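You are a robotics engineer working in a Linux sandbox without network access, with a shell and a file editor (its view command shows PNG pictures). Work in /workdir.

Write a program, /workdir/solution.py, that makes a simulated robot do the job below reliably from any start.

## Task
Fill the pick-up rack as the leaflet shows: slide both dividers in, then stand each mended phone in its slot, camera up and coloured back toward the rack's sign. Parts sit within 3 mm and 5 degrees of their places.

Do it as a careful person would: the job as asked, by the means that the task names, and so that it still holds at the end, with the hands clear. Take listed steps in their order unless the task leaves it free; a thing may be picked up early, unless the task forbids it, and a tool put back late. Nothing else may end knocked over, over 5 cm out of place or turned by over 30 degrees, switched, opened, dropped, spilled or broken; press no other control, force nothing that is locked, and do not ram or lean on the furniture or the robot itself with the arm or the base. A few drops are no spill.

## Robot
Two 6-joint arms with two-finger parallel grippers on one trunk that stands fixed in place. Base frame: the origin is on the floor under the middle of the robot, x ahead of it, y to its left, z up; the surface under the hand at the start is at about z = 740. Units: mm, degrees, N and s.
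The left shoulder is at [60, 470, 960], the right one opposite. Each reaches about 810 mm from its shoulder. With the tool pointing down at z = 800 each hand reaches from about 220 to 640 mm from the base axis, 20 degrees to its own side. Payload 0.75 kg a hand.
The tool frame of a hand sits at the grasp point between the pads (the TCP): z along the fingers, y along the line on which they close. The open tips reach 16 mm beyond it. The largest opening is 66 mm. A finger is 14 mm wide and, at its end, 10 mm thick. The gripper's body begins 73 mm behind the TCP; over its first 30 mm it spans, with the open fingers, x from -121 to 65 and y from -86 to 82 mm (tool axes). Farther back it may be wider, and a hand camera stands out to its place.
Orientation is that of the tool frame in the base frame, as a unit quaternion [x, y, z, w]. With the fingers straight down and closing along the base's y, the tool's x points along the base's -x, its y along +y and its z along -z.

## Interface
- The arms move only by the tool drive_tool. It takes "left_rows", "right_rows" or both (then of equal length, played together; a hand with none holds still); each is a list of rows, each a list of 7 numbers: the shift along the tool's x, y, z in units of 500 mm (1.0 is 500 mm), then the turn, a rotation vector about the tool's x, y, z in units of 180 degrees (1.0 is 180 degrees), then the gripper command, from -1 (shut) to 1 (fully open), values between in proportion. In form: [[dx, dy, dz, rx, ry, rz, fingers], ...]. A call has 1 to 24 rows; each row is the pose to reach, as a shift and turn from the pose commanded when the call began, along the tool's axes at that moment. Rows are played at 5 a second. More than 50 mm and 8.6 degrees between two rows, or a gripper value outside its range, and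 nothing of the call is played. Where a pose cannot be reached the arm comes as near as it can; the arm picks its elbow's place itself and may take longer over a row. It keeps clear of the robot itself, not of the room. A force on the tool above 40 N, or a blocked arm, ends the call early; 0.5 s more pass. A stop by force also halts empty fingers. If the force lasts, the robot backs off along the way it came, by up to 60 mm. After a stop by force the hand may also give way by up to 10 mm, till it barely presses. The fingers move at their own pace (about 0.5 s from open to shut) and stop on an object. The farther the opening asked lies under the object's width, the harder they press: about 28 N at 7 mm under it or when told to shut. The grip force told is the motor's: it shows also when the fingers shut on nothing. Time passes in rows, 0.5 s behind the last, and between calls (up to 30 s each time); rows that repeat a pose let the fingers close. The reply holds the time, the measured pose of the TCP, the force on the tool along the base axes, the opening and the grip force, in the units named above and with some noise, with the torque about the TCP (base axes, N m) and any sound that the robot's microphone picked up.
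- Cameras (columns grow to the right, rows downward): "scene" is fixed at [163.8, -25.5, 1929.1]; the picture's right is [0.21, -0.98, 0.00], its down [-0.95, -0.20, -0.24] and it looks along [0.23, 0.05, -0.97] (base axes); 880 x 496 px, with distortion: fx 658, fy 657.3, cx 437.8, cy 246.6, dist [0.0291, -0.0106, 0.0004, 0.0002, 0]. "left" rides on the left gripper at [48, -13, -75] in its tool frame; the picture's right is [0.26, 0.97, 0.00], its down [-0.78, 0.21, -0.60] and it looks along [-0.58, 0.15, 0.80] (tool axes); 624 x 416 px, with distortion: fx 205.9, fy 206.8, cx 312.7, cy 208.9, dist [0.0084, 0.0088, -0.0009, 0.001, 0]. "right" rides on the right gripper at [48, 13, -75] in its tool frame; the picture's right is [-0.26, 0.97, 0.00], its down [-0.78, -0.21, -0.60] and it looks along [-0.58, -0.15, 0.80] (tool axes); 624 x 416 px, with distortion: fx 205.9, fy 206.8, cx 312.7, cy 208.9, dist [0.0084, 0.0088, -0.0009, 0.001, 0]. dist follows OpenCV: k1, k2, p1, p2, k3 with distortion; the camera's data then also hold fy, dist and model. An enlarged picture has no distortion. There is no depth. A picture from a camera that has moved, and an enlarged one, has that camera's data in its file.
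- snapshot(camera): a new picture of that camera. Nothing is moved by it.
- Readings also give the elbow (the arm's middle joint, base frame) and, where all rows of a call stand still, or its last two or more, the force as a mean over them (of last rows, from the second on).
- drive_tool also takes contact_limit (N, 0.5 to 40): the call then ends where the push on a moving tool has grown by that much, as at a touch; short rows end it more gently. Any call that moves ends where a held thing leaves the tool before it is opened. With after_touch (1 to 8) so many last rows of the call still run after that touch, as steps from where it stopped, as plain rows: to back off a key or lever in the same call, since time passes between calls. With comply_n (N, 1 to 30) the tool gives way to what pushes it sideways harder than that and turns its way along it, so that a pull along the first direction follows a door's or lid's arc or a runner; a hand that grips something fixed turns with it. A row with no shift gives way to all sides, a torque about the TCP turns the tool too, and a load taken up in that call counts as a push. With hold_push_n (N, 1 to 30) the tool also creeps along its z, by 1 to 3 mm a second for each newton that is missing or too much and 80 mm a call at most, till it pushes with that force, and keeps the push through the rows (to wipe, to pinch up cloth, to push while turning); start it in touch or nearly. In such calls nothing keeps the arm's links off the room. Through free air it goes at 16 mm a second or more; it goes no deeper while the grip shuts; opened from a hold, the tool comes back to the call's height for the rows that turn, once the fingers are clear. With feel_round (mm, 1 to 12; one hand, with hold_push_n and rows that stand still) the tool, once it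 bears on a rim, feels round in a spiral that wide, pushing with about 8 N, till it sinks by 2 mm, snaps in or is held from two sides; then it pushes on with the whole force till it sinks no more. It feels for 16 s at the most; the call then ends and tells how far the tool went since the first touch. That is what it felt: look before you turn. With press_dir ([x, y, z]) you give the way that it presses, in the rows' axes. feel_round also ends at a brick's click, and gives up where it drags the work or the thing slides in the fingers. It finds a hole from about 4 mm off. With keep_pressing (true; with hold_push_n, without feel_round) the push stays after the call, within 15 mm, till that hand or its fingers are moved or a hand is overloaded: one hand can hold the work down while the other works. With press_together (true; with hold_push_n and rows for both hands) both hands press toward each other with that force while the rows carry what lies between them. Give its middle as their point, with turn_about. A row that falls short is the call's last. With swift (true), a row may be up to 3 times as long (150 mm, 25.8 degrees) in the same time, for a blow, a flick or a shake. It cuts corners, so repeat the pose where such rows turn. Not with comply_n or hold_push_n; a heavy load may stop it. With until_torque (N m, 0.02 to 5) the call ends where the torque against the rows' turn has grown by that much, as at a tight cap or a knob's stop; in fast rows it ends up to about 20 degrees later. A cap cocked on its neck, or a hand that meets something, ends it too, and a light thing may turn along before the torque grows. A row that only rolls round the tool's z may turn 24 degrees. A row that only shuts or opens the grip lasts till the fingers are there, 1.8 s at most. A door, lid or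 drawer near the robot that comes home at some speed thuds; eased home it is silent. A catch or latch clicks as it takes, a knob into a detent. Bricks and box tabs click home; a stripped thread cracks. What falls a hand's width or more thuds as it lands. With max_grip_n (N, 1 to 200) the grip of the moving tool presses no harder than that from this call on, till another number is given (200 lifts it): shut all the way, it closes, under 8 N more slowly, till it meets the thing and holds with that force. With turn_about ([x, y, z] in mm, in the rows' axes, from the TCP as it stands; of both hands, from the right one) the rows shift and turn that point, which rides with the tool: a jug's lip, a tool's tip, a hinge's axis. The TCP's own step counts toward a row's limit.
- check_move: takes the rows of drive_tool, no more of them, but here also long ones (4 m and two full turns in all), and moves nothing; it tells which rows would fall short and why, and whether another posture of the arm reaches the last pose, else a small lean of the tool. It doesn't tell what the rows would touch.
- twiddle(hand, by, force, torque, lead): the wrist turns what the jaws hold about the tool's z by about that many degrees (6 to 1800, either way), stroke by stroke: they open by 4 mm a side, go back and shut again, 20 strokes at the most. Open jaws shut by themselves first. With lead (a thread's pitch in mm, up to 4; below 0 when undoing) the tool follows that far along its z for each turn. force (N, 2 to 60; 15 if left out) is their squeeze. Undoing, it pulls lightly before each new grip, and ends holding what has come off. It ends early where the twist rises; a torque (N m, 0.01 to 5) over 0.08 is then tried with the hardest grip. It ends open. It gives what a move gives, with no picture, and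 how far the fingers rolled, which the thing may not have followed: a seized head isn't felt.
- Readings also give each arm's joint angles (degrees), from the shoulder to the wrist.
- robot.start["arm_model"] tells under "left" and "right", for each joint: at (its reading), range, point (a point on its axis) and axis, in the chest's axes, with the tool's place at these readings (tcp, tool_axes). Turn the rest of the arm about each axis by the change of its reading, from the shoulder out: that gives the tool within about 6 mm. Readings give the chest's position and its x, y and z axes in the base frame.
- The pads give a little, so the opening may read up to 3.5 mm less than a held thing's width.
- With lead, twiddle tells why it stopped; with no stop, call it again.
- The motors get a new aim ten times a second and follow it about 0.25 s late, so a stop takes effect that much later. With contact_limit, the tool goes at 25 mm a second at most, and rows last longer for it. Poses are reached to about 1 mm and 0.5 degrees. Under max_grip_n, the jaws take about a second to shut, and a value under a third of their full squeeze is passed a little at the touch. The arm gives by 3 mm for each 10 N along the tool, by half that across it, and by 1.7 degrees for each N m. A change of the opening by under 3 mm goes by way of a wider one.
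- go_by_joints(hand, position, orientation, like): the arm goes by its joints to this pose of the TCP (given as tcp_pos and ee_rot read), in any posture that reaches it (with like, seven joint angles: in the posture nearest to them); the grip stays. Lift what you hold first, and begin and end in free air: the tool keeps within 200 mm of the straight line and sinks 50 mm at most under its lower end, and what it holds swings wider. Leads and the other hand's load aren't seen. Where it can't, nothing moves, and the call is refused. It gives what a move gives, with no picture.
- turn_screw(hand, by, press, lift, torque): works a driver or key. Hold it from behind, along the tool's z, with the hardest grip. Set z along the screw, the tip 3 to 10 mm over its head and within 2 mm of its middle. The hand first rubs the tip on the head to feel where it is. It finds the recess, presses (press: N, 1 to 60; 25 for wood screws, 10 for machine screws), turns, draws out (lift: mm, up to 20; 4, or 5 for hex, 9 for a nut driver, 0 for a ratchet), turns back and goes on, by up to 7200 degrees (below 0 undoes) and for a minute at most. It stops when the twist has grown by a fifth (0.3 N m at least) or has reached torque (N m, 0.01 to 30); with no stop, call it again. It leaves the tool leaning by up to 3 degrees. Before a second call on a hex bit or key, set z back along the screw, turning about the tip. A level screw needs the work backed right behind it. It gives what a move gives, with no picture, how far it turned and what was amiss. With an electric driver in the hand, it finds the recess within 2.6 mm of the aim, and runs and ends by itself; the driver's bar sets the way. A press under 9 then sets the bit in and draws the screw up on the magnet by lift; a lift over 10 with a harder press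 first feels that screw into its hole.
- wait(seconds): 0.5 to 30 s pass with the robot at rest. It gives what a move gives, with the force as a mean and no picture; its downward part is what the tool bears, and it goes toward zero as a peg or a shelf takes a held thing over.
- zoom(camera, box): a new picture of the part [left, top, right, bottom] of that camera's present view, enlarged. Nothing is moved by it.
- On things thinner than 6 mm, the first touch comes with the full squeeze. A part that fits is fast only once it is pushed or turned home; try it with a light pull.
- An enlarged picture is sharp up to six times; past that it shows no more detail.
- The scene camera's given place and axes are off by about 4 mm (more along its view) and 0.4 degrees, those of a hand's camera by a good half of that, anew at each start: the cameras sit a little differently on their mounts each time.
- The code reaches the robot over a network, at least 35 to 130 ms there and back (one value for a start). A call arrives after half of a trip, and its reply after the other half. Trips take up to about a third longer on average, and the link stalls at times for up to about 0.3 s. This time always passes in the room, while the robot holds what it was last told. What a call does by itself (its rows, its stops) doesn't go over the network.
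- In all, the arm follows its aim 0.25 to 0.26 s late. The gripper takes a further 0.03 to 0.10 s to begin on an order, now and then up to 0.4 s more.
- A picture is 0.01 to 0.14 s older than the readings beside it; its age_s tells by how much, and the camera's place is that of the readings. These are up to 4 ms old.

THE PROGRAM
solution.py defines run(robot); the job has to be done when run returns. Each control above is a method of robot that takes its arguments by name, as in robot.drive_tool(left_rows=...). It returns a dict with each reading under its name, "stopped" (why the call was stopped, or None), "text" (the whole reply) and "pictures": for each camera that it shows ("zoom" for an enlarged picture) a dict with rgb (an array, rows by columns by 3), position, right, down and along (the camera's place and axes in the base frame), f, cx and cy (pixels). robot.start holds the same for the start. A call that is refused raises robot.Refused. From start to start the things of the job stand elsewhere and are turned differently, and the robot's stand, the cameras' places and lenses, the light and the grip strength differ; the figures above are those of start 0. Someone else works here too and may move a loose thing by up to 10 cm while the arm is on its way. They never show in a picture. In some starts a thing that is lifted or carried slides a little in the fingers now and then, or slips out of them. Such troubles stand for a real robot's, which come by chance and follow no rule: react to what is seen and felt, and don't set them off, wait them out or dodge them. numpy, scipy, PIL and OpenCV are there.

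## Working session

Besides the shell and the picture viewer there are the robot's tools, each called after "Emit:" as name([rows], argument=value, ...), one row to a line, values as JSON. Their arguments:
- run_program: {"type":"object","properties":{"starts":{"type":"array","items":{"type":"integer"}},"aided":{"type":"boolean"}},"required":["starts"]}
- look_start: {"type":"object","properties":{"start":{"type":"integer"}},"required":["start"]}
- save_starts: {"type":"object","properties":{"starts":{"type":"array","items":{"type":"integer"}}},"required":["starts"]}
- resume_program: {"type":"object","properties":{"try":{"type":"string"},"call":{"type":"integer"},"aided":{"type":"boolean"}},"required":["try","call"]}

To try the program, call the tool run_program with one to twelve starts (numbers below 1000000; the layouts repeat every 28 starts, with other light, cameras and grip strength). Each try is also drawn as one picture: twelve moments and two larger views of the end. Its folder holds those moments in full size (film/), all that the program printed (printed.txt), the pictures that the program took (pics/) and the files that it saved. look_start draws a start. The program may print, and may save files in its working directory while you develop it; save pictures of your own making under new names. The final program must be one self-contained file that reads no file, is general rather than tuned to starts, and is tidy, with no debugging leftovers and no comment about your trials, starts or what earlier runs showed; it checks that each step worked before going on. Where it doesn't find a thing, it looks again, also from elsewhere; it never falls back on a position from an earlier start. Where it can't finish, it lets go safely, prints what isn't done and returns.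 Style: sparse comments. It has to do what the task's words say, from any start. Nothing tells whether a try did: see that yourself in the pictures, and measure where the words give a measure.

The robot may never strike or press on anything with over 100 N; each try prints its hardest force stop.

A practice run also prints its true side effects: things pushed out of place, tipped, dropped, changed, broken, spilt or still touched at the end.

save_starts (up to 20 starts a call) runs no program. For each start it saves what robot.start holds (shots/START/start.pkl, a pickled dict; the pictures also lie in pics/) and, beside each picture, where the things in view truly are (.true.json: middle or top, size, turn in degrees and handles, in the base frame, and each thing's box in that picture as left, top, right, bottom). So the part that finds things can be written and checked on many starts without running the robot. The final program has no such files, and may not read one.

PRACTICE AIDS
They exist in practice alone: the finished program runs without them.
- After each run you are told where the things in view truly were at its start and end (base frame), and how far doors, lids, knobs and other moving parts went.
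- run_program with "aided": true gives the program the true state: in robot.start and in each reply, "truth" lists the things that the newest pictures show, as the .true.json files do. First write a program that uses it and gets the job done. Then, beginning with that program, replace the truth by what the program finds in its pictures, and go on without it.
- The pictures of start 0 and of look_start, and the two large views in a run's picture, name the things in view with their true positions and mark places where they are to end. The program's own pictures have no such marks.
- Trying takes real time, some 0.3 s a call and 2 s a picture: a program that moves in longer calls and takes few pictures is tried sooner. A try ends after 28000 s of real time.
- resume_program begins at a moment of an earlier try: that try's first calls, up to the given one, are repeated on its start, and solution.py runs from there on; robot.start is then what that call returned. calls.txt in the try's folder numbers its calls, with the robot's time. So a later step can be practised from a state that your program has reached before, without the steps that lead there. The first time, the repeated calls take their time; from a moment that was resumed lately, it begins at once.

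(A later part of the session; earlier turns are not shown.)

```bash
cd /workdir/dev; cat p8_bench.py p9_job.py
```

```text
# ---------------------------------------------------------------- what stands where

PRINTER = Solid([box(-55, 55, -60, 60, 0, 85)])
PLATFORM = box(-300, 215, -750, 750, 0, 850)
ROUGH, FAIR, FINE = np.array([[4, 4, 5, 7, 7, 4], [2, 2, 5, 6, 6, 1.5], [1, 1, 1, 1.5, 1.5, 0.7]], float)


class Thing:
    def __init__(self, name, solid, colour, place=None):
        self.name, self.solid, self.colour, self.place = name, solid, colour, place
        self.pose = self.doubt = self.mark = self.sighting = self.seat = None
        self.placed, self.misses = False, []
        self.block = box(*np.c_[solid.points.min(0), solid.points.max(0)].ravel())
        self.hull_points = lattice(self.block, 20)
        if solid is not PHONE:
            self.block = solid.points[ConvexHull(solid.points).vertices]

    def expect(self, T, doubt=FINE):
        self.pose, self.doubt, self.mark, self.sighting = T, doubt, None, None

    def points(self):
        return apply(self.pose, self.block)


class Bench:
    def __init__(self, rig):
        self.rig, self.calibration = rig, rig.calibration
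        self.rack = Thing("rack", RACK, "rack")
        self.dividers = [Thing(f"{which} divider", DIVIDER, "divider") for which in ("first", "second")]
        self.rows = [[Thing(f"{colour} phone", PHONE, colour, pose(rx(90), (x, y, floor + 62.5)))
                      for colour, x in zip(colours, SLOT_X)] for colours, y, floor in zip(LEAFLET, SLOT_Y, SLOT_FLOORS)]
        self.phones = sum(self.rows, [])
        self.things = [self.rack] + self.phones + self.dividers
        self.fixtures, self.edge = [], AREA[0, :2]

    def resting(self, *but):
        loads = [arm.load for arm in self.rig.arms.values()]
        return [t for t in self.things if t.pose is not None and t not in but and t not in loads]

    def world(self, arms=(), but=(), floor=TABLE + 40):
        """Everything in the way, these arms included. The floor covers small clutter."""
        pieces = [box(200, 1100, -900, 1200, 0, floor), PLATFORM] + self.fixtures
        for thing in self.resting(*but):
            if thing is self.rack and floor <= TABLE:
                pieces += [apply(thing.pose, piece) for piece in RACK.corners]
            elif thing.points()[:, 2].max() > floor:
                pieces.append(thing.points())
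        for arm in arms:
            pieces += arm_pieces(arm)
            if arm.load and arm.load not in but:
                pieces.append(apply(arm.load_pose(), arm.load.block))
        return Solid(pieces)

    def zoom(self, camera, points, margin=12):
        """An enlarged picture in which the arms are known to hide things."""
        view = self.rig.zoom(camera, points, margin)
        for arm in self.rig.arms.values():
            if arm.load:
                arm.load.pose = arm.load_pose()
            if arm.side != camera:
                view.blockers.append((Solid(arm_pieces(arm)), inv(view.T)))
        return view

    def fit(self, thing, view, T, root):
        M, own = inv(view.T) @ T, view.blockers
        u = view.project(apply(T, thing.block))
        view.blockers = list(own)
        for other in self.things:
            if other is not thing and other.pose is not None:
                v = view.project(other.points())
                if (v.max(0) > u.min(0)).all() and (v.min(0) < u.max(0)).all():
                    view.blockers.append((other.solid, inv(view.T) @ other.pose))
        if thing.solid is RACK:
            widest = 2.5 * np.linalg.norm(root[:3]) / np.linalg.norm(M[:3, 3]) * 57
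            fit = fit_rack(view, M, root, min(widest, 9) if widest > 2.5 or view.camera == "scene" else 0)
            colour = 1.0
        else:
            fit = fit_outline(view, thing.solid, M, root, COLOURS[thing.colour])
            colour = unlike(tone(view.colour_of(thing.solid, fit.M)), tone(COLOURS[thing.colour]))
        view.blockers = own
        return fit._replace(quality=fit.quality / max(1, colour / 2.2))

    def measure(self, thing, view):
        """Fits a thing at rest near where it is believed to be."""
        root = spread((np.eye(4), thing.doubt), (inv(thing.pose) @ view.T, self.calibration.doubt(view)))
        return self.fit(thing, view, thing.pose, root)

    def note(self, thing, view, fit):
        """Takes a sighting into the calibration and brings all poses up to date."""
        self.calibration.add(thing, view, fit)
        self.calibration.solve()
        thing.sighting = thing.mark.sightings[-1]
        if view.camera != "scene" or thing.solid is RACK:
            thing.doubt = FINE * (0.4 if thing.solid is RACK else 1)
        view.T = self.calibration.camera(view)[0]
        for each in self.resting():
            if each.placed:
                each.pose = self.rack.pose @ each.seat
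            elif each.sighting:
                where, M, _ = each.sighting
                C = self.calibration.camera(where)[0]
                each.pose = C @ M
                if where.camera == "scene" and each.solid is PHONE:
                    ray = each.pose[:3, 3] - C[:3, 3]
                    each.pose[:3, 3] = C[:3, 3] + ray * (LEVEL - 2 - C[2, 3]) / ray[2]

    def free(self, top, thing=None):
        """Where on the table no other known thing shows."""
        taken = np.zeros(top.seen.shape, np.float32)
        for points in self.fixtures + [t.points() for t in self.resting(thing)]:
            taken += top.shape(points)
        return (cv2.dilate(taken, np.ones((3, 3))) == 0) & top.seen

    def on_table(self, top, margin=0):
        return (top.points[..., :2] > self.edge - margin).all(2)

    def survey_table(self, top):
        """Finds the table's edges and the leaflets that lean at its back."""
        green = top.likeness("table") > 0.4
        self.edge = top.points[np.argmax(green.sum(1) > 60), np.argmax(green.sum(0) > 25), :2]
        paper = (top.likeness("white") > 0.3) & self.on_table(top, -10) & self.free(top)
        count, labels = cv2.connectedComponents(paper.astype(np.uint8))
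        for P in (top.points[labels == k, :2] for k in range(1, count)):
            if P[:, 0].max() > 760 and np.ptp(P[:, 1]) > 140:
                P = P[P[:, 0] < P[:, 0].min() + 90]
                P = np.c_[P[ConvexHull(P).vertices], np.full(len(ConvexHull(P).vertices), TABLE)]
                self.fixtures.append(np.vstack([P, P + [110, 0, 280], P + [250, 0, 0]]))

    def survey_printer(self, top):
        likeness = np.maximum(top.likeness("printer"), 0.5 * top.likeness("white")) * self.free(top)
        score, T = top.match(likeness * self.on_table(top), PRINTER, stances(TABLE, 15, 180), 1)[0]
        if score > 0.22:
            self.fixtures.append(apply(T, PRINTER.points * 1.12))

    def find(self, thing, top):
        """Searches the table for a thing and checks the likely places in enlarged pictures."""
        height, span = {RACK: (TABLE, 180), PHONE: (LEVEL, 180), DIVIDER: (TABLE + 4, 360)}[thing.solid]
        thing.expect(None)
        likeness = top.likeness(thing.colour) * self.free(top) * self.on_table(top, 60 * (thing.solid is RACK) + 15)
        if thing.solid is DIVIDER:
            likeness = cv2.dilate(likeness, np.ones((3, 3)))
        best = 0.5, None, None
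        for score, T in top.match(likeness, thing.solid, stances(height, 8, span), 4):
            if score < 0.05 or best[0] > 0.72:
                break
            view = self.zoom(top.view.camera, apply(T, thing.block), 10)
            close = TopView(view)
            T = close.match(close.likeness(thing.colour) * self.free(close), thing.solid,
                            [pose(rz(a) @ T[:3, :3], (0, 0, height)) for a in range(-12, 13, 3)], 1, T[:2, 3])[0][1]
            doubt = ROUGH * ([1] * 6 if thing.solid is PHONE else [1, 1, 1, 0.1, 0.2, 0.6])
            for flip in (0,) if thing.solid is PHONE else (0, 180):
                fit = self.fit(thing, view, T @ pose(rz(flip)), np.diag(doubt))
                merit = fit.quality * (plainness(view, fit.M) ** 0.5 if thing.solid is PHONE else 1)
                best = max(best, (merit, view, fit), key=lambda b: b[0])
        _, view, fit = best
        if view is None:
            return False
        if thing.solid is PHONE and camera_end(view, fit.M) < 0:
            fit = self.fit(thing, view, view.T @ fit.M @ pose(rz(180)), np.diag(FINE))
        thing.expect(view.T @ fit.M, FAIR if thing.solid is PHONE else np.array([3, 5, 3, 1, 2, 1.5]))
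        self.note(thing, view, fit)
        return True

    def overview(self):
        return TopView(self.zoom("scene", AREA, 0))

    def survey(self):
        self.rig.gain = self.rig.gain * self.overview().white_balance()
        top = self.overview()
        self.find(self.rack, top)
        self.survey_table(top)
        for thing in self.phones + self.dividers:
            self.find(thing, top)
        self.survey_printer(top)


# ---------------------------------------------------------------- the job

PARK = {"left": pose(rz(45) @ ry(180), (290, 700, 1030)), "right": pose(rz(-45) @ ry(180), (290, -700, 1030))}
TIPS = box(PAD_X - 5, PAD_X + 5, -34, 34, TIP, TIP)[::2]
PADS = shift(PAD_X, 0, TIP - 6)
RELEASE = 18.0


def top_grasps(T):
    """Grasps across the width of a lying phone that keep the fingertips off what it lies on."""
    up = np.sign(T[2, 2])
    for tilt, y, roll, flip in product((0, 10, -10, 20, -20, 30, -30, 40, -40, 48, -48), (0, 14, -14, 28, -28),
                                       (0, 4, -4, 8, -8), (0, 180)):
        G = pose(ry(roll)) @ edge_grasp(up * 90 + tilt, y, flip).G
        floor = min(apply(T, [(x, y, -4 * up) for x in (-30, 30)])[:, 2].min() + 0.4, TABLE + 5.5)
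        tool = T @ G
        G = G @ shift(z=min((floor - apply(tool, TIPS)[:, 2].min()) / tool[2, 2], 3))
        bite = 4 - (up * apply(G, TIPS)[:, 2]).reshape(2, 2).min(0).max()
        if bite > 4.5 and tool[2, 2] < -0.4:
            yield Grasp(G, 59.0, OPEN, (tilt / 18) ** 2 + (y / 14) ** 2 + abs(roll) / 2 + 2 * max(7.5 - bite, 0))


class Job:
    def __init__(self, robot):
        self.rig = Rig(robot)
        self.bench = Bench(self.rig)
        self.left, self.right = self.arms = self.rig.left, self.rig.right
        self.rack, self.rng = self.bench.rack, np.random.default_rng(0)

    def other(self, arm):
        return self.left if arm is self.right else self.right

    def go(self, arm, T, floor=TABLE + 40):
        world = self.bench.world([self.other(arm)], floor=floor)
        x, y = self.bench.edge
        path = find_path(world, arm, arm.joints(T), Solid([box(x + 90, 640, y + 120, 480, 0, 1000)]), self.rng)
        if self.rig.drive(arm, path, 0.8 if arm.load else 1):
            raise Trouble(f"the {arm.side} arm was stopped on its way")

    def park(self, arm, floor=TABLE + 40):
        if apart(arm.tool(), PARK[arm.side])[0] > 50:
            self.go(arm, PARK[arm.side], floor)

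    def viewpoint(self, arm, thing, distance, wanted):
        """A roomy place to look at a thing from; wanted gives a cost for the joint angles and the camera's place."""
        turn = Rotation.from_euler("ZYZ", self.rng.uniform([-180, 125, -180], [180, 180, 180], (800, 3)), True)
        C = np.array([pose(R) for R in turn.as_matrix()]) @ arm.lens
        C[:, :3, 3] = thing.points().mean(0) - C[:, :3, :3] @ unit(np.array([0, -0.46, 1])) * distance
        q = arm.joints(C @ inv(arm.lens))
        cost = strain(q) + duration(q, arm.q) / 30 + wanted(q, C[:, :3, 3])
        world = self.bench.world([self.other(arm)])
        for k in np.argsort(cost)[:np.isfinite(cost).sum()]:
            if arm_gap(world, arm, q[k], OPEN) > 45:
                return arm.tool(q[k])
        raise Trouble(f"no place to see the {thing.name} from")

    def look(self, arm, thing, least=0.55):
        """Measures a thing at rest with a hand's camera."""
        slack = 3 * np.linalg.norm(self.rig.calibration.doubt(SimpleNamespace(camera=arm.side, q=arm.q,
                                                                              T=arm.tool() @ arm.lens))[3:])
        view = self.bench.zoom(arm.side, apply(thing.pose, thing.hull_points), 14 + 3 * slack)
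        fit = self.bench.measure(thing, view)
        if fit.quality < least:
            raise Trouble(f"the {thing.name} is not where it was")
        self.bench.note(thing, view, fit)
        return view

    def fit_lens(self, arm):
        """The camera's true place on the hand, from how it sees the fingers."""
        view = self.rig.zoom(arm.side, np.vstack([apply(arm.tool(), TIPS * [1, k, z]) for k, z in ((0, 9), (1.6, -1))]))
        view.blockers = []
        return fit_outline(view, fingers_solid(arm.width), inv(arm.mount), np.diag([2] * 3 + [0.05] * 3) @ np.eye(6),
                           COLOURS["finger"])

    def calibrate(self, arm, thing, distance):
        fits, visited = [], []

        def novelty(q, eye):
            if not visited:
                return abs(q[:, 3:] - [0, 80, 0]).sum(1) / 50
            return -np.linalg.norm((q[:, None] - visited) / [20, 20, 30, 30, 15, 80], axis=2).min(1).clip(0, 4)

        for k in range(5):
            self.go(arm, self.viewpoint(arm, thing, distance, novelty))
            visited.append(arm.q)
            if k < 3:
                fits.append(self.fit_lens(arm))
                best = max(fits, key=lambda fit: fit.quality)
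                arm.lens = inv(best.M) if best.quality > 0.5 else arm.mount
            self.look(arm, thing)

    def inspect_load(self, arm, view=None):
        """Measures how the load lies in the fingers."""
        thing, grasp = arm.load, arm.grasp
        view = view or self.bench.zoom(arm.side, apply(arm.load_pose(), thing.hull_points), 30)
        roll = 2.5 if grasp.width > 20 else 0.6
        fits = []
        for slide in 1, 3:
            root = spread((grasp.G @ PADS, [2.5 * slide, 0.5, 2 * slide, roll, 3 * slide, 0.6]))
            fits.append(self.bench.fit(thing, view, view.T @ inv(arm.lens) @ inv(grasp.G), root))
            if fits[-1].quality > 0.68:
                break
        fit = max(fits, key=lambda fit: fit.quality)
        if fit.quality > 0.45:
            arm.grasp = grasp._replace(G=inv(arm.lens @ fit.M))
            thing.pose = arm.load_pose()
        return view, fit

    def entry(self, thing):
        """How far over its seat a thing is just clear of the rack."""
        if thing.solid is DIVIDER:
            return STEPS[0] - GROOVE_FLOOR
        return STEPS[SLOT_Y.index(thing.place[1, 3])] - (thing.place[2, 3] - 62.5)

    def final_costs(self, thing, grasps):
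        """What it costs the right hand to seat a thing with each of these grasps."""
        world = self.bench.world(but=[thing], floor=TABLE)
        seat = self.rack.pose @ thing.place
        G = np.array([grasp.G for grasp in grasps])
        T = np.array([seat @ G, shift(z=self.entry(thing) + 6) @ seat @ G, seat @ G @ shift(z=-35)])
        cost = strain(self.right.joints(T)).max(0)
        for k in np.flatnonzero(np.isfinite(cost)):
            gap = hand_gap(world, T[:, k], grasps[k].width + 8, 4).min()
            cost[k] += max(7 - gap, 0) if gap > 1.5 else np.inf
        return cost

    def finals(self, thing):
        return [(grasp, cost) for grasp, cost in zip(FINALS, self.final_costs(thing, FINALS)) if cost < np.inf]

    def choose_grasp(self, thing, keep=None):
        """The arm and grasp that make for the easiest way from where a thing lies to its place."""
        divider = thing.solid is DIVIDER
        grasps = DIVIDER_GRASPS if divider else list(top_grasps(thing.pose))
        world, options = self.bench.world(but=[thing], floor=TABLE - 30), []
        finals = [] if divider else self.finals(thing)
        for arm in [self.right] * divider or self.arms:
            T = thing.pose @ np.array([grasp.G for grasp in grasps])
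            q = arm.joints(np.array([T, T @ shift(z=-STANDOFF)]))
            cost = strain(q).max(0) + [grasp.cost for grasp in grasps] + 5 * (arm is self.right)
            cost += self.final_costs(thing, grasps) if divider else 0
            for miss in thing.misses:
                cost += 6 * np.exp(-np.linalg.norm(T[:, :3, 2:] * [60, 1] - miss[:3, 2:] * [60, 1], axis=(1, 2)) / 15)
            if keep is not None:
                cost += np.minimum(abs(q[0] - keep[1]).max(1) / 8, 5) if arm is keep[0] else 5
            for k in np.argsort(cost)[:120]:
                if cost[k] < np.inf:
                    gap = arm_gap(world, arm, q[:, k], grasps[k].opening).min()
                    if gap > 0.5:
                        options.append((cost[k] + max(8 - gap, 0) / 1.5, arm, grasps[k]))
        options = sorted(options, key=lambda o: o[0])[:8]
        if not divider:
            options = [(cost + relay(arm.side, grasp, finals)[0] - 5 * (arm is self.right), arm, grasp)
                       for cost, arm, grasp in options]
        cost, arm, grasp = min(options, key=lambda o: o[0], default=(np.inf, None, None))
        if cost == np.inf:
            raise Trouble(f"no way to take the {thing.name} to its place")
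        return arm, grasp

    def view_divider(self, thing):
        """Tells its high end from its low end, from the side."""
        others = [apply(inv(thing.pose), t.pose[:3, 3]) for t in self.bench.dividers if t is not thing and t.pose is not None]
        sides = [-np.sign(p[0]) for p in others if np.linalg.norm(p) < 70] or [1, -1]

        def wanted(q, eye):
            return 20 * np.clip(0.6 - np.max([s * unit(apply(inv(thing.pose), eye))[:, 0] for s in sides], 0), 0, 1)

        self.go(self.right, self.viewpoint(self.right, thing, 240, wanted))
        view = self.bench.zoom("right", thing.points(), 30)
        root = np.diag([3, 5, 2, 0.5, 2, 1.5])
        fit = max((self.bench.fit(thing, view, thing.pose @ pose(rz(flip)), root) for flip in (0, 180)),
                  key=lambda fit: fit.quality)
        if fit.quality < 0.55:
            raise Trouble(f"the {thing.name} is not where it was")
        thing.mark = None
        self.bench.note(thing, view, fit)

    def close_on(self, arm, thing, grasp):
        """From the standoff: looks, moves in and shuts the fingers."""
        depth = 9 if grasp.width > 20 else 26
        tips = np.array([[PAD_X, 0, TIP]])
        self.rig.line(arm, thing.pose @ grasp.G @ shift(z=-depth - 14))
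        self.look(arm, thing, 0.5)
        T = thing.pose @ grasp.G
        self.rig.settle(arm, T @ shift(z=-depth - 5), tips, 1.5)
        self.rig.line(arm, T, 0.25)
        for _ in range(3):
            off = apply(inv(T) @ arm.tool(), tips)[0] - tips[0]
            if abs(off[2]) < 1.5 and abs(off[1]) < 2:
                break
            self.rig.line(arm, T, 0.25)
        else:
            thing.misses.append(T)
            raise Trouble(f"the fingers do not get round the {thing.name}")
        G = inv(thing.pose) @ arm.tool()
        self.rig.grip(arm, 0)
        if abs(arm.width - grasp.width + 1) > min(4, grasp.width / 2):
            thing.misses.append(T)
            raise Trouble(f"the fingers did not get the {thing.name}")
        across = apply(inv(G), [0, 0, 0])[1] - apply(inv(grasp.G), [0, 0, 0])[1]
        arm.load, arm.grasp = thing, grasp._replace(G=G @ shift(y=across))
        thing.expect(arm.load_pose())

    def pick(self, thing):
        if thing.solid is DIVIDER:
            self.park(self.left)
            self.view_divider(thing)
        keep = None
        for _ in range(4):
            arm, grasp = self.choose_grasp(thing, keep)
            T = thing.pose @ grasp.G @ shift(z=-STANDOFF)
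            distance, angle = apart(arm.tool(), T)
            if keep and distance < 25 and angle < 15:
                break
            self.park(self.other(arm))
            self.rig.grip(arm, grasp.opening)
            self.go(arm, T)
            self.look(arm, thing)
            keep = arm, arm.joints(thing.pose @ grasp.G)
        else:
            raise Trouble(f"no steady view of the {thing.name}")
        self.close_on(arm, thing, grasp)
        self.lift(arm, 45)
        self.inspect_load(arm)
        return arm

    def lift(self, arm, height):
        T = arm.tool()
        inward = unit((SHOULDER[arm.side] - T[:3, 3]) * [1, 1, 0])
        self.rig.line(arm, shift(z=height) @ T, 0.4)

    def meeting(self, giver, taker, grasp):
        """A pose of the load over the table that both hands reach with ease."""
        x, y = self.bench.edge
        middle = np.array([x + 200, 0, 880])
        P = np.array([pose(R) for R in Rotation.random(3000, self.rng).as_matrix()])
        P[:, :3, 3] = middle + self.rng.uniform([-70, -120, 0], [90, 160, 170], (3000, 3))
        world = self.bench.world()
        for scale in 1, 0.5, 0:
            q = [arm.joints(np.array([P @ G, P @ G @ shift(z=-STANDOFF)]))
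                 for arm, G in ((giver, giver.grasp.G), (taker, grasp.G))]
            cost = strain(q[0]).max(0) + strain(q[1]).max(0) + duration(q[0][0], giver.q) / 12 + \
                np.linalg.norm((P[:, :3, 3] - middle) / [70, 150, 50], axis=1)
            best = np.argsort(cost)[:60]
            best = best[np.isfinite(cost[best])]
            if not len(best):
                break
            gap = np.minimum(arm_gap(world, giver, q[0][:, best], OPEN, giver.grasp, giver.load),
                             arm_gap(world, taker, q[1][:, best], OPEN)).min(0)
            bones = [bone_points(arm.bones(angles[0, best])) for arm, angles in zip((giver, taker), q)]
            gap = np.minimum(gap, np.linalg.norm(bones[0][:, :, None] - bones[1][:, None], axis=3).min((1, 2)) - 2 * BONE)
            cost = cost[best] + np.where(gap > 20, np.clip(50 - gap, 0, 50) / 8, np.inf)
            P = P[best[np.argsort(cost)[:min(10, np.isfinite(cost).sum())]]]
            if not len(P):
                break
            if not scale:
                return P[0]
            P = np.concatenate([P] + [P @ twist(self.rng.normal(size=6) * scale * [25, 25, 25, 10, 10, 10]) for _ in range(60)])
        raise Trouble("the hands cannot meet")

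    def hand_over(self, giver, grasp):
        taker, thing = self.other(giver), giver.load
        P = self.meeting(giver, taker, grasp)
        self.park(taker)
        self.go(giver, P @ giver.grasp.G)
        self.rig.grip(taker, grasp.opening)
        view, fit = self.inspect_load(giver)
        thing.expect(giver.load_pose())
        self.bench.note(thing, view, fit)
        self.go(taker, thing.pose @ grasp.G @ shift(z=-STANDOFF))
        self.close_on(taker, thing, grasp)
        giver.load = None
        self.rig.grip(giver, giver.grasp.opening)
        self.rig.line(giver, giver.tool() @ shift(z=-STANDOFF))
        self.inspect_load(taker)
        return taker

    def insert(self, thing):
        arm, entry = self.right, self.entry(thing)
        foot = box(0, 0, -52, 52, 0, 0)[[0, -1]] if thing.solid is DIVIDER else box(-29, 29, -62, -62, 0, 0)[[0, -1]]

        def over(height):
            return shift(z=height) @ self.rack.pose @ thing.place @ arm.grasp.G

        def offset():
            return apply(inv(self.rack.pose) @ arm.load_pose(), foot) - apply(thing.place, foot)

        self.park(self.left)
        self.go(arm, over(entry + 25))
        for _ in range(4):
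            self.inspect_load(arm)
            self.look(arm, self.rack, 0.45)
            for _ in range(6):
                self.rig.line(arm, over(entry + 6), 0.3)
                if abs(offset()[:, :2]).max() < 1.2:
                    break
            for height in entry - 12, entry / 3, -1, -3:
                self.rig.line(arm, over(height), 0.25)
                print("     offset", height, offset().ravel())
                if offset()[:, 2].mean() > max(height, 0) + 6:
                    break
            else:
                break
            self.rig.line(arm, over(entry + 20), 0.3)
        else:
            raise Trouble(f"the {thing.name} does not go in")
        self.inspect_load(arm)
        thing.seat, thing.placed = inv(self.rack.pose) @ arm.load_pose(), True
        thing.expect(arm.load_pose())
        arm.load = None
        self.rig.grip(arm, arm.grasp.width + 10)
        self.rig.line(arm, arm.tool() @ shift(z=-45), 0.4)

    def move(self, thing):
        arm = self.pick(thing)
        while arm is self.left or thing.solid is PHONE and arm.grasp.cost >= 0 and not self.is_final(thing, arm):
            cost, chain = relay(arm.side, arm.grasp, self.finals(thing))
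            if not chain:
                raise Trouble(f"no way to pass the {thing.name} on")
            print("   chain", cost, [untwist(g.G) for g in chain])
            arm = self.hand_over(arm, chain[0])
        self.insert(thing)

    def is_final(self, thing, arm):
        return arm.grasp.G[1, 3] > 35 and arm.grasp.G[1, 2] < -0.5 and self.final_costs(thing, [arm.grasp])[0] < np.inf

    def prepare(self):
        for arm in self.right, self.left:
            self.park(arm, TABLE + 120)
        self.bench.survey()
        self.calibrate(self.right, self.rack, 300)
        self.park(self.right)
        bright = [t for t in self.bench.resting() if t.solid is PHONE and t.colour != "black"]
        self.calibrate(self.left, min(bright, key=lambda t: np.linalg.norm(t.pose[:2, 3] - [400, 250])), 210)
        for thing, x in zip(self.bench.dividers, (-GROOVE_X, GROOVE_X)):
            thing.place = shift(x, 0, GROOVE_FLOOR)
```

```bash
cd /workdir/dev; cat mk.sh dbg.py x2.py x3.py fake.py t17.py replay.py; ls /workdir /workdir/runs
```

```text
cd /workdir/dev; cat p[0-9]_*.py > S.py
if [ -n "$1" ]; then cat S.py dbg.py $( [ "$1" != job ] && echo $1 ) > ../solution.py; fi


# ================================================================ development only
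import pickle, time, sys, traceback
np.set_printoptions(suppress=True, linewidth=200, precision=1)
DBG = SimpleNamespace(truth={}, log=[], n=0, calls=0, robot=None, t0=time.time(), last=None, save=True)
def _truth(thing, T=None):
    T = thing.pose if T is None else T
    if thing.solid is RACK: t = DBG.truth.get('pick-up rack'); z = 740
    elif thing.solid is PHONE: t = DBG.truth.get(thing.colour + ' mended phone'); z = t and t[0]['centre'][2]
    else: t = DBG.truth.get('rack divider')
    if not t or T is None: return ''
    mid = apply(T, [0, 0, 48.5 if thing.solid is RACK else 52 if thing.solid is DIVIDER else 0])
    t = min(t, key=lambda a: np.linalg.norm(mid - a['centre']))
    return 'err %s yaw %.1f (tilt %.0f/%.0f)' % (mid - t['centre'], wrap(heading(T) - t['yaw']), np.degrees(np.arccos(min(1, abs(T[2, 2])))), t['tilt'])
class Spy:
    def __init__(s, r): s.r = r; s.start = r.start; s.Refused = r.Refused; s.take(r.start)
    def take(s, reply):
        new = {}
        for t in reply.get('truth') or []: new.setdefault(t['name'], []).append(t)
        DBG.truth.update(new)
        if 'right_tcp_pos' in reply: DBG.last = reply
        return reply
    def __getattr__(s, name):
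        def call(**k):
            DBG.calls += 1
            r = s.take(getattr(s.r, name)(**k))
            if r.get('stopped'): print('  STOPPED', DBG.calls, r['stopped'])
            if name == 'drive_tool':
                DBG.log.append(dict(call=DBG.calls, args=k, reply={a: b for a, b in r.items() if a != 'pictures'}))
                if 'ound' in r['text'] or 'short' in r['text']: print('  TEXT', DBG.calls, [l for l in r['text'].split('\n') if 'ound' in l or 'short' in l])
            return r
        return call
def _draw(view, items, name):
    im = np.ascontiguousarray(np.clip(view.image[:, :, ::-1], 0, 255).astype(np.uint8))
    for solid, M, col in items:
        for p in view.edge_points(solid, M, 6)[1]: cv2.circle(im, tuple((p * 8).astype(int).tolist()), 7, col, -1, cv2.LINE_AA, 3)
    cv2.imwrite(name, im, [cv2.IMWRITE_JPEG_QUALITY, 88])
def _wrapfit(f, rack):
    def g(view, *a):
        fit = f(view, *a); solid, guess = (RACK, a[0]) if rack else a[:2]
        DBG.n += 1
        DBG.fit = 'f%03d' % DBG.n
        if DBG.save:
            _draw(view, [(solid, guess, (255, 0, 0)), (solid, fit.M, (0, 0, 255))], 'f%03d_c%03d.jpg' % (DBG.n, DBG.calls))
        kind = 'R' if rack else 'P' if solid is PHONE else 'D' if solid is DIVIDER else solid.corners
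        DBG.log.append(dict(call=DBG.calls, n=DBG.n, kind=kind, args=a if rack else a[1:], fit=tuple(fit), T=view.T, told=view.told, q=view.q, camera=view.camera,
                            gain=view.gain, f=view.f, c=view.c, blockers=[('R' if s is RACK else s.corners, M) for s, M in view.blockers]))
        return fit
    return g
fit_outline, fit_rack = _wrapfit(fit_outline, False), _wrapfit(fit_rack, True)
_vi = View.__init__
def _vinit(s, picture, gain=np.float32(1)): _vi(s, picture, gain); s.gain = gain
View.__init__ = _vinit
_fit = Bench.fit
def _bfit(s, thing, view, T, root):
    fit = _fit(s, thing, view, T, root)
    x = ' plain %.2f end %.2f' % (plainness(view, fit.M), camera_end(view, fit.M)) if thing.solid is PHONE and not thing.placed and thing not in [a.load for a in s.rig.arms.values()] else ''
    col = '' if thing.solid is RACK else ' col %.1f' % unlike(tone(view.colour_of(thing.solid, fit.M)), tone(COLOURS[thing.colour]))
    print('  %s c%d %s %s q %.2f%s%s d %s %s' % (DBG.fit, DBG.calls, view.camera, thing.name, fit.quality, col, x, untwist(inv(T) @ view.T @ fit.M), _truth(thing, view.T @ fit.M)))
    return fit
Bench.fit = _bfit
def _trace(cls, name, after=None):
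    f = getattr(cls, name)
    def g(s, *a, **k):
        c = DBG.calls
        if not after: print(' >', name, c, 't', DBG.last['t'], *[getattr(x, 'name', getattr(x, 'side', '')) for x in a])
        r = f(s, *a, **k)
        if after: after(s, c, r, *a, **k)
        return r
    setattr(cls, name, g)
def _line(s, c, r, arm, T, *a, **k):
    print('    line c%d' % DBG.calls, arm.side, 'at', T[:3, 3], 'off', untwist(inv(T) @ arm.tool()), 'F', np.array(DBG.last[arm.side + '_wrist_force']), 'w', arm.width)
def _go(s, c, r, arm, T, *a, **k):
    print('    go c%d-%d' % (c, DBG.calls), arm.side, 'at', T[:3, 3], 'q', arm.q.round(), 'off', untwist(inv(T) @ arm.tool()), 'w', arm.width)
def _grip(s, c, r, arm, o): print('    grip c%d' % DBG.calls, arm.side, o, 'w', arm.width, DBG.last[arm.side + '_grip_force'])
_trace(Rig, 'line', _line); _trace(Rig, 'grip', _grip)
if 'Job' in globals():
    _trace(Job, 'go', _go)
    for _n in 'calibrate pick hand_over insert recover'.split():
        if hasattr(Job, _n): _trace(Job, _n)
_run = run if 'run' in globals() else None
def run(robot):
    out = sys.stdout; sys.stdout = open('dbg.txt', 'w')
    try: (experiment if 'experiment' in globals() else _run)(Spy(robot))
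    except Exception: traceback.print_exc(file=sys.stdout)
    finally:
        sys.stdout.close(); sys.stdout = out
        print(''.join([l for l in open('dbg.txt') if not l.startswith(' ')][-14:]), end='')
        print('calls', DBG.calls, 'real', round(time.time() - DBG.t0), 'sim', DBG.last['t'])
        pickle.dump(DBG.log, open('log.pkl', 'wb'))
def experiment(robot):
    j=Job(robot); j.prepare()
    print('cal',j.rig.calibration.values)
    for t in j.bench.things: print('  ',t.name,_truth(t) if t.pose is not None else 'MISSING')
    for t in j.bench.dividers+j.bench.rows[0][:2]:
        j.move(t)
def experiment(robot):
    j=Job(robot); rig=j.rig; b=j.bench
    for arm in j.right, j.left: j.park(arm, TABLE + 120)
    b.survey(); j.calibrate(j.right,j.rack,300)
    arm=j.right
    t=[p for p in b.phones if p.colour==('yellow' if j.rack.pose[1,3]<-400 and j.rack.pose[0,3]>540 else 'green')][0]
    for rep in range(2):
        toward=apply(inv(t.pose),SHOULDER['right'])
        az=np.degrees(np.arctan2(toward[0],-toward[1]))   # direction of the shoulder, from -y
        turn=np.clip((az+90)%180-90,-25,25); print('az',az,'turn',turn)
        opts=[]
        for flip in (0,180):
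            for tilt in (35,40,45):
                G=pose(rz(az-turn/2)@rx(180+tilt)@rz(90+flip),(0,0,4))@shift(-PAD_X,0,-TIP)@shift(z=-3)
                T=t.pose@G
                if (T[:3,2]@(SHOULDER['right']-T[:3,3])*1)>0 and T[:2,2]@(SHOULDER['right']-T[:3,3])[:2]>0: 
                    G=pose(rz(az-turn/2)@rx(180-tilt)@rz(90+flip),(0,0,4))@shift(-PAD_X,0,-TIP)@shift(z=-3); T=t.pose@G
                q=arm.joints(T); gap=arm_gap(b.world(but=[t],floor=710),arm,q,30)
                print(flip,tilt,q,gap,strain(q))
                if gap>3: opts.append((strain(q)+tilt/20,G))
        G=min(opts,key=lambda o:o[0])[1]
        rig.grip(arm,30); j.go(arm,t.pose@G@shift(z=-60)); j.look(arm,t)
        rig.line(arm,shift(z=12)@t.pose@G); rig.line(arm,shift(z=-6)@t.pose@G,0.25)
        path=arm.joints(np.array([shift(z=-6)@t.pose@pose(rz(a))@G for a in np.linspace(0,turn,12)]))
        print('twist',rig.drive(arm,path,0.3,contact_limit=40) if 0 else rig.drive(arm,path,0.3),DBG.last['right_wrist_force'],untwist(inv(t.pose@pose(rz(turn))@G)@arm.tool()))
        rig.line(arm,arm.tool()@shift(z=-60),0.4)
        t.expect(t.pose@pose(rz(turn)),np.array([6,6,3,5,5,10.])); j.look(arm,t)
    j.park(arm)
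    # far reach in free air
    for q2 in (40,35,30,25):
        q=np.array([-40,58-q2/2-2,q2,0,70,0.]); T=arm.tool(q); print('far',q2,T[:3,3])
        for k in range(3):
            try: r=rig.drive(arm,q[None])
            except Trouble as e: r=e
            print('drive',r,arm.q,DBG.last['right_wrist_force'])
            if not r: break
        for dz in (-40,0,-40,0):
            path=arm.joints(np.array([between(arm.tool(),shift(z=dz)@T,a) for a in np.linspace(.1,1,10)]))
            r=rig.drive(arm,path,0.3); print('  dz',dz,r,arm.q,(arm.tool()-T)[:3,3],DBG.last['right_wrist_force'],DBG.last['t'])
"""Kinematic stand-in: perfect arms, perfect looks."""
from dv import *
import S, json, glob, pickle
def truth(s):
    T={}
    for f in sorted(glob.glob(f'/workdir/shots/{s}/pics/*.true.json')):
        for t in json.load(open(f))['things']: T[t['name'],tuple(t.get('centre',()))]=t
    return list(T.values())
class Fake:
    class Refused(Exception): pass
    def __init__(s,n):
        s.start=pickle.load(open(f'/workdir/shots/{n}/start.pkl','rb')); s.state={k:v for k,v in s.start.items() if k!='pictures'}; s.state['stopped']=None; s.rows=0; s.calls=0
        s.T={h:pose(Rotation.from_quat(s.start[h+'_ee_rot']).as_matrix(),s.start[h+'_tcp_pos']) for h in SIDES}
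    def drive_tool(s,**k):
        for h in SIDES:
            rows=k.get(h+'_rows')
            if rows:
                R=np.array(rows)[:,:6]*([500]*3+[180]*3); P=[np.eye(4)]+[twist(r) for r in R]
                assert len(rows)<=24
                for a,b in zip(P,P[1:]):
                    d=apart(a,b); assert d[0]<50 and d[1]<8.6,d
                s.T[h]=s.T[h]@P[-1]; s.rows+=len(rows); s.calls+=1
                s.state[h+'_tcp_pos']=s.T[h][:3,3]; s.state[h+'_ee_rot']=Rotation.from_matrix(s.T[h][:3,:3]).as_quat()
                s.state[h+'_gripper_width']=max((rows[-1][6]+1)*33,s.held.get(h,0) if rows[-1][6]<-0.9 else 0)
        return s.state
    held={}
def make(n,rng=None):
    r=Fake(n); j=Job(r); b=j.bench; tr=truth(n)
    for a in j.arms: a.friction[:]=0; a.learn_friction=lambda *x:None
    b.rack.expect(truth_rack(tr))
    for t in b.phones:
        try: P,tilt=truth_phone(tr,t.colour)
        except IndexError: continue
        if tilt>1:
            e=[x for x in tr if x['name']==t.colour+' mended phone'][0]; dz=e['foot_top_z'][1]-e['foot_top_z'][0]-8
            P=P@pose(rx(tilt) if abs(dz-125*np.sin(np.radians(tilt)))<abs(dz-59*np.sin(np.radians(tilt))) else ry(tilt))
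        t.expect(P)
    D=[pose(rz(t['yaw']),[*t['centre'][:2],744]) for t in tr if t['name']=='rack divider']
    for t,T,x in zip(b.dividers,D,(-GROOVE_X,GROOVE_X)): t.expect(T); t.place=shift(x,0,GROOVE_FLOOR)
    v=View(r.start['pictures']['scene']); v.image*=TopView(v).white_balance(); top=TopView(v)
    keep=[t.pose for t in b.things]; b.survey_table(top)
    j.look=lambda *a,**k:None; j.inspect_load=lambda *a,**k:(None,None); b.note=lambda *a:None; j.view_divider=lambda t:None
    co=j.close_on
    def close_on(arm,thing,grasp): r.held[arm.side]=grasp.width; co(arm,thing,grasp)
    j.close_on=close_on
    return j,r
from fake import *
import sys,builtins
S.print=lambda *a,**k:None
for n in map(int,sys.argv[1:]):
    j,r=make(n); t0=time.time(); out=[]
    for a in j.arms: j.park(a,860)
    ho=j.hand_over; cnt=[0]
    def h(*a): cnt[0]+=1; return ho(*a)
    j.hand_over=h
    for t in j.bench.dividers+j.bench.phones:
        if t.pose is None: out.append('?'); continue
        cnt[0]=0
        try: j.move(t); out.append(str(cnt[0]))
        except Trouble as e:
            import traceback; fr=traceback.extract_tb(e.__traceback__)
            out.append('[%s: %s @%s]'%(t.name,e,'>'.join(f.name for f in fr[1:] if f.name not in('h',))))
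            for a in j.arms: a.load=None; a.q=a.aim=a.joints(PARK[a.side]); r.T[a.side]=PARK[a.side]; a.take(dict(r.state,**{a.side+'_tcp_pos':PARK[a.side][:3,3],a.side+'_ee_rot':Rotation.from_matrix(PARK[a.side][:3,:3]).as_quat()})); r.state[a.side+'_tcp_pos']=PARK[a.side][:3,3]; r.state[a.side+'_ee_rot']=Rotation.from_matrix(PARK[a.side][:3,:3]).as_quat()
            t.expect(j.rack.pose@t.place); t.placed=True
    print(n,' '.join(out),'rows',r.rows,'calls',r.calls,'cpu',round(time.time()-t0),flush=True)
from dv import *
import json,glob,pickle
_pics={}
def entries(d): return [e for e in pickle.load(open(f'/workdir/runs/{d}/log.pkl','rb')) if 'fit' in e]
def view_of(d,e):
    if d not in _pics: _pics[d]=[(f[:-5],json.load(open(f))) for f in glob.glob(f"/workdir/runs/{d}/pics/*_zoom.json")]
    f,j=min(_pics[d],key=lambda p:abs(p[1]['f']-e['f'])+abs(p[1]['cx']-e['c'][0])+abs(e['told'][:3,3]-p[1]['position']).sum()); j=dict(j)
    assert abs(j['f']-e['f'])<.2
    j['rgb']=cv2.imread(f+'.png')[:,:,::-1]
    v=View(j,e['gain']); v.T=e['T']; v.q=e['q']; v.camera=e['camera']
    v.blockers=[(RACK if isinstance(s,str) else Solid(s),M) for s,M in e['blockers']]
    return v
def solid_of(e): return {'R':RACK,'P':PHONE,'D':DIVIDER}[e['kind']] if isinstance(e['kind'],str) else Solid(e['kind'])
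def refit(v,e): return fit_rack(v,*e['args']) if solid_of(e) is RACK else fit_outline(v,solid_of(e),*e['args'])
if __name__=='__main__':
    import sys
    d=sys.argv[1]; ims=[]
    for e in entries(d):
        if str(e['n']) in sys.argv[2:]:
            v=view_of(d,e); f=refit(v,e); s=solid_of(e)
            print(e['n'],'old %.2f new %.2f'%(e['fit'][1],f.quality),'col %.1f'%unlike(tone(v.colour_of(s,f.M)),tone(e['args'][-1])) if s is not RACK else '',untwist(inv(e['args'][0])@f.M),'sd',np.sqrt(np.diag(inv(f.information+1e-4*np.eye(6)))))
            im=draw(v,[(s,e['args'][0],(255,0,0)),(s,f.M,(0,0,255))],1); cv2.putText(im,str(e['n']),(5,20),0,.7,(0,0,255),2); ims.append(im)
    mont(ims,'/workdir/pics/m.png',3,600)
/workdir:
dev
pics
runs
shots
solution.py
start0

/workdir/runs:
002_start0
003_start0
004_start0
005_start0
005_start2
005_start3
005_start4
006_start10
006_start11
006_start13
006_start5
006_start7
006_start8
007_start0
007_start7
008_start11
009_start11
010_start11
010_start2
```

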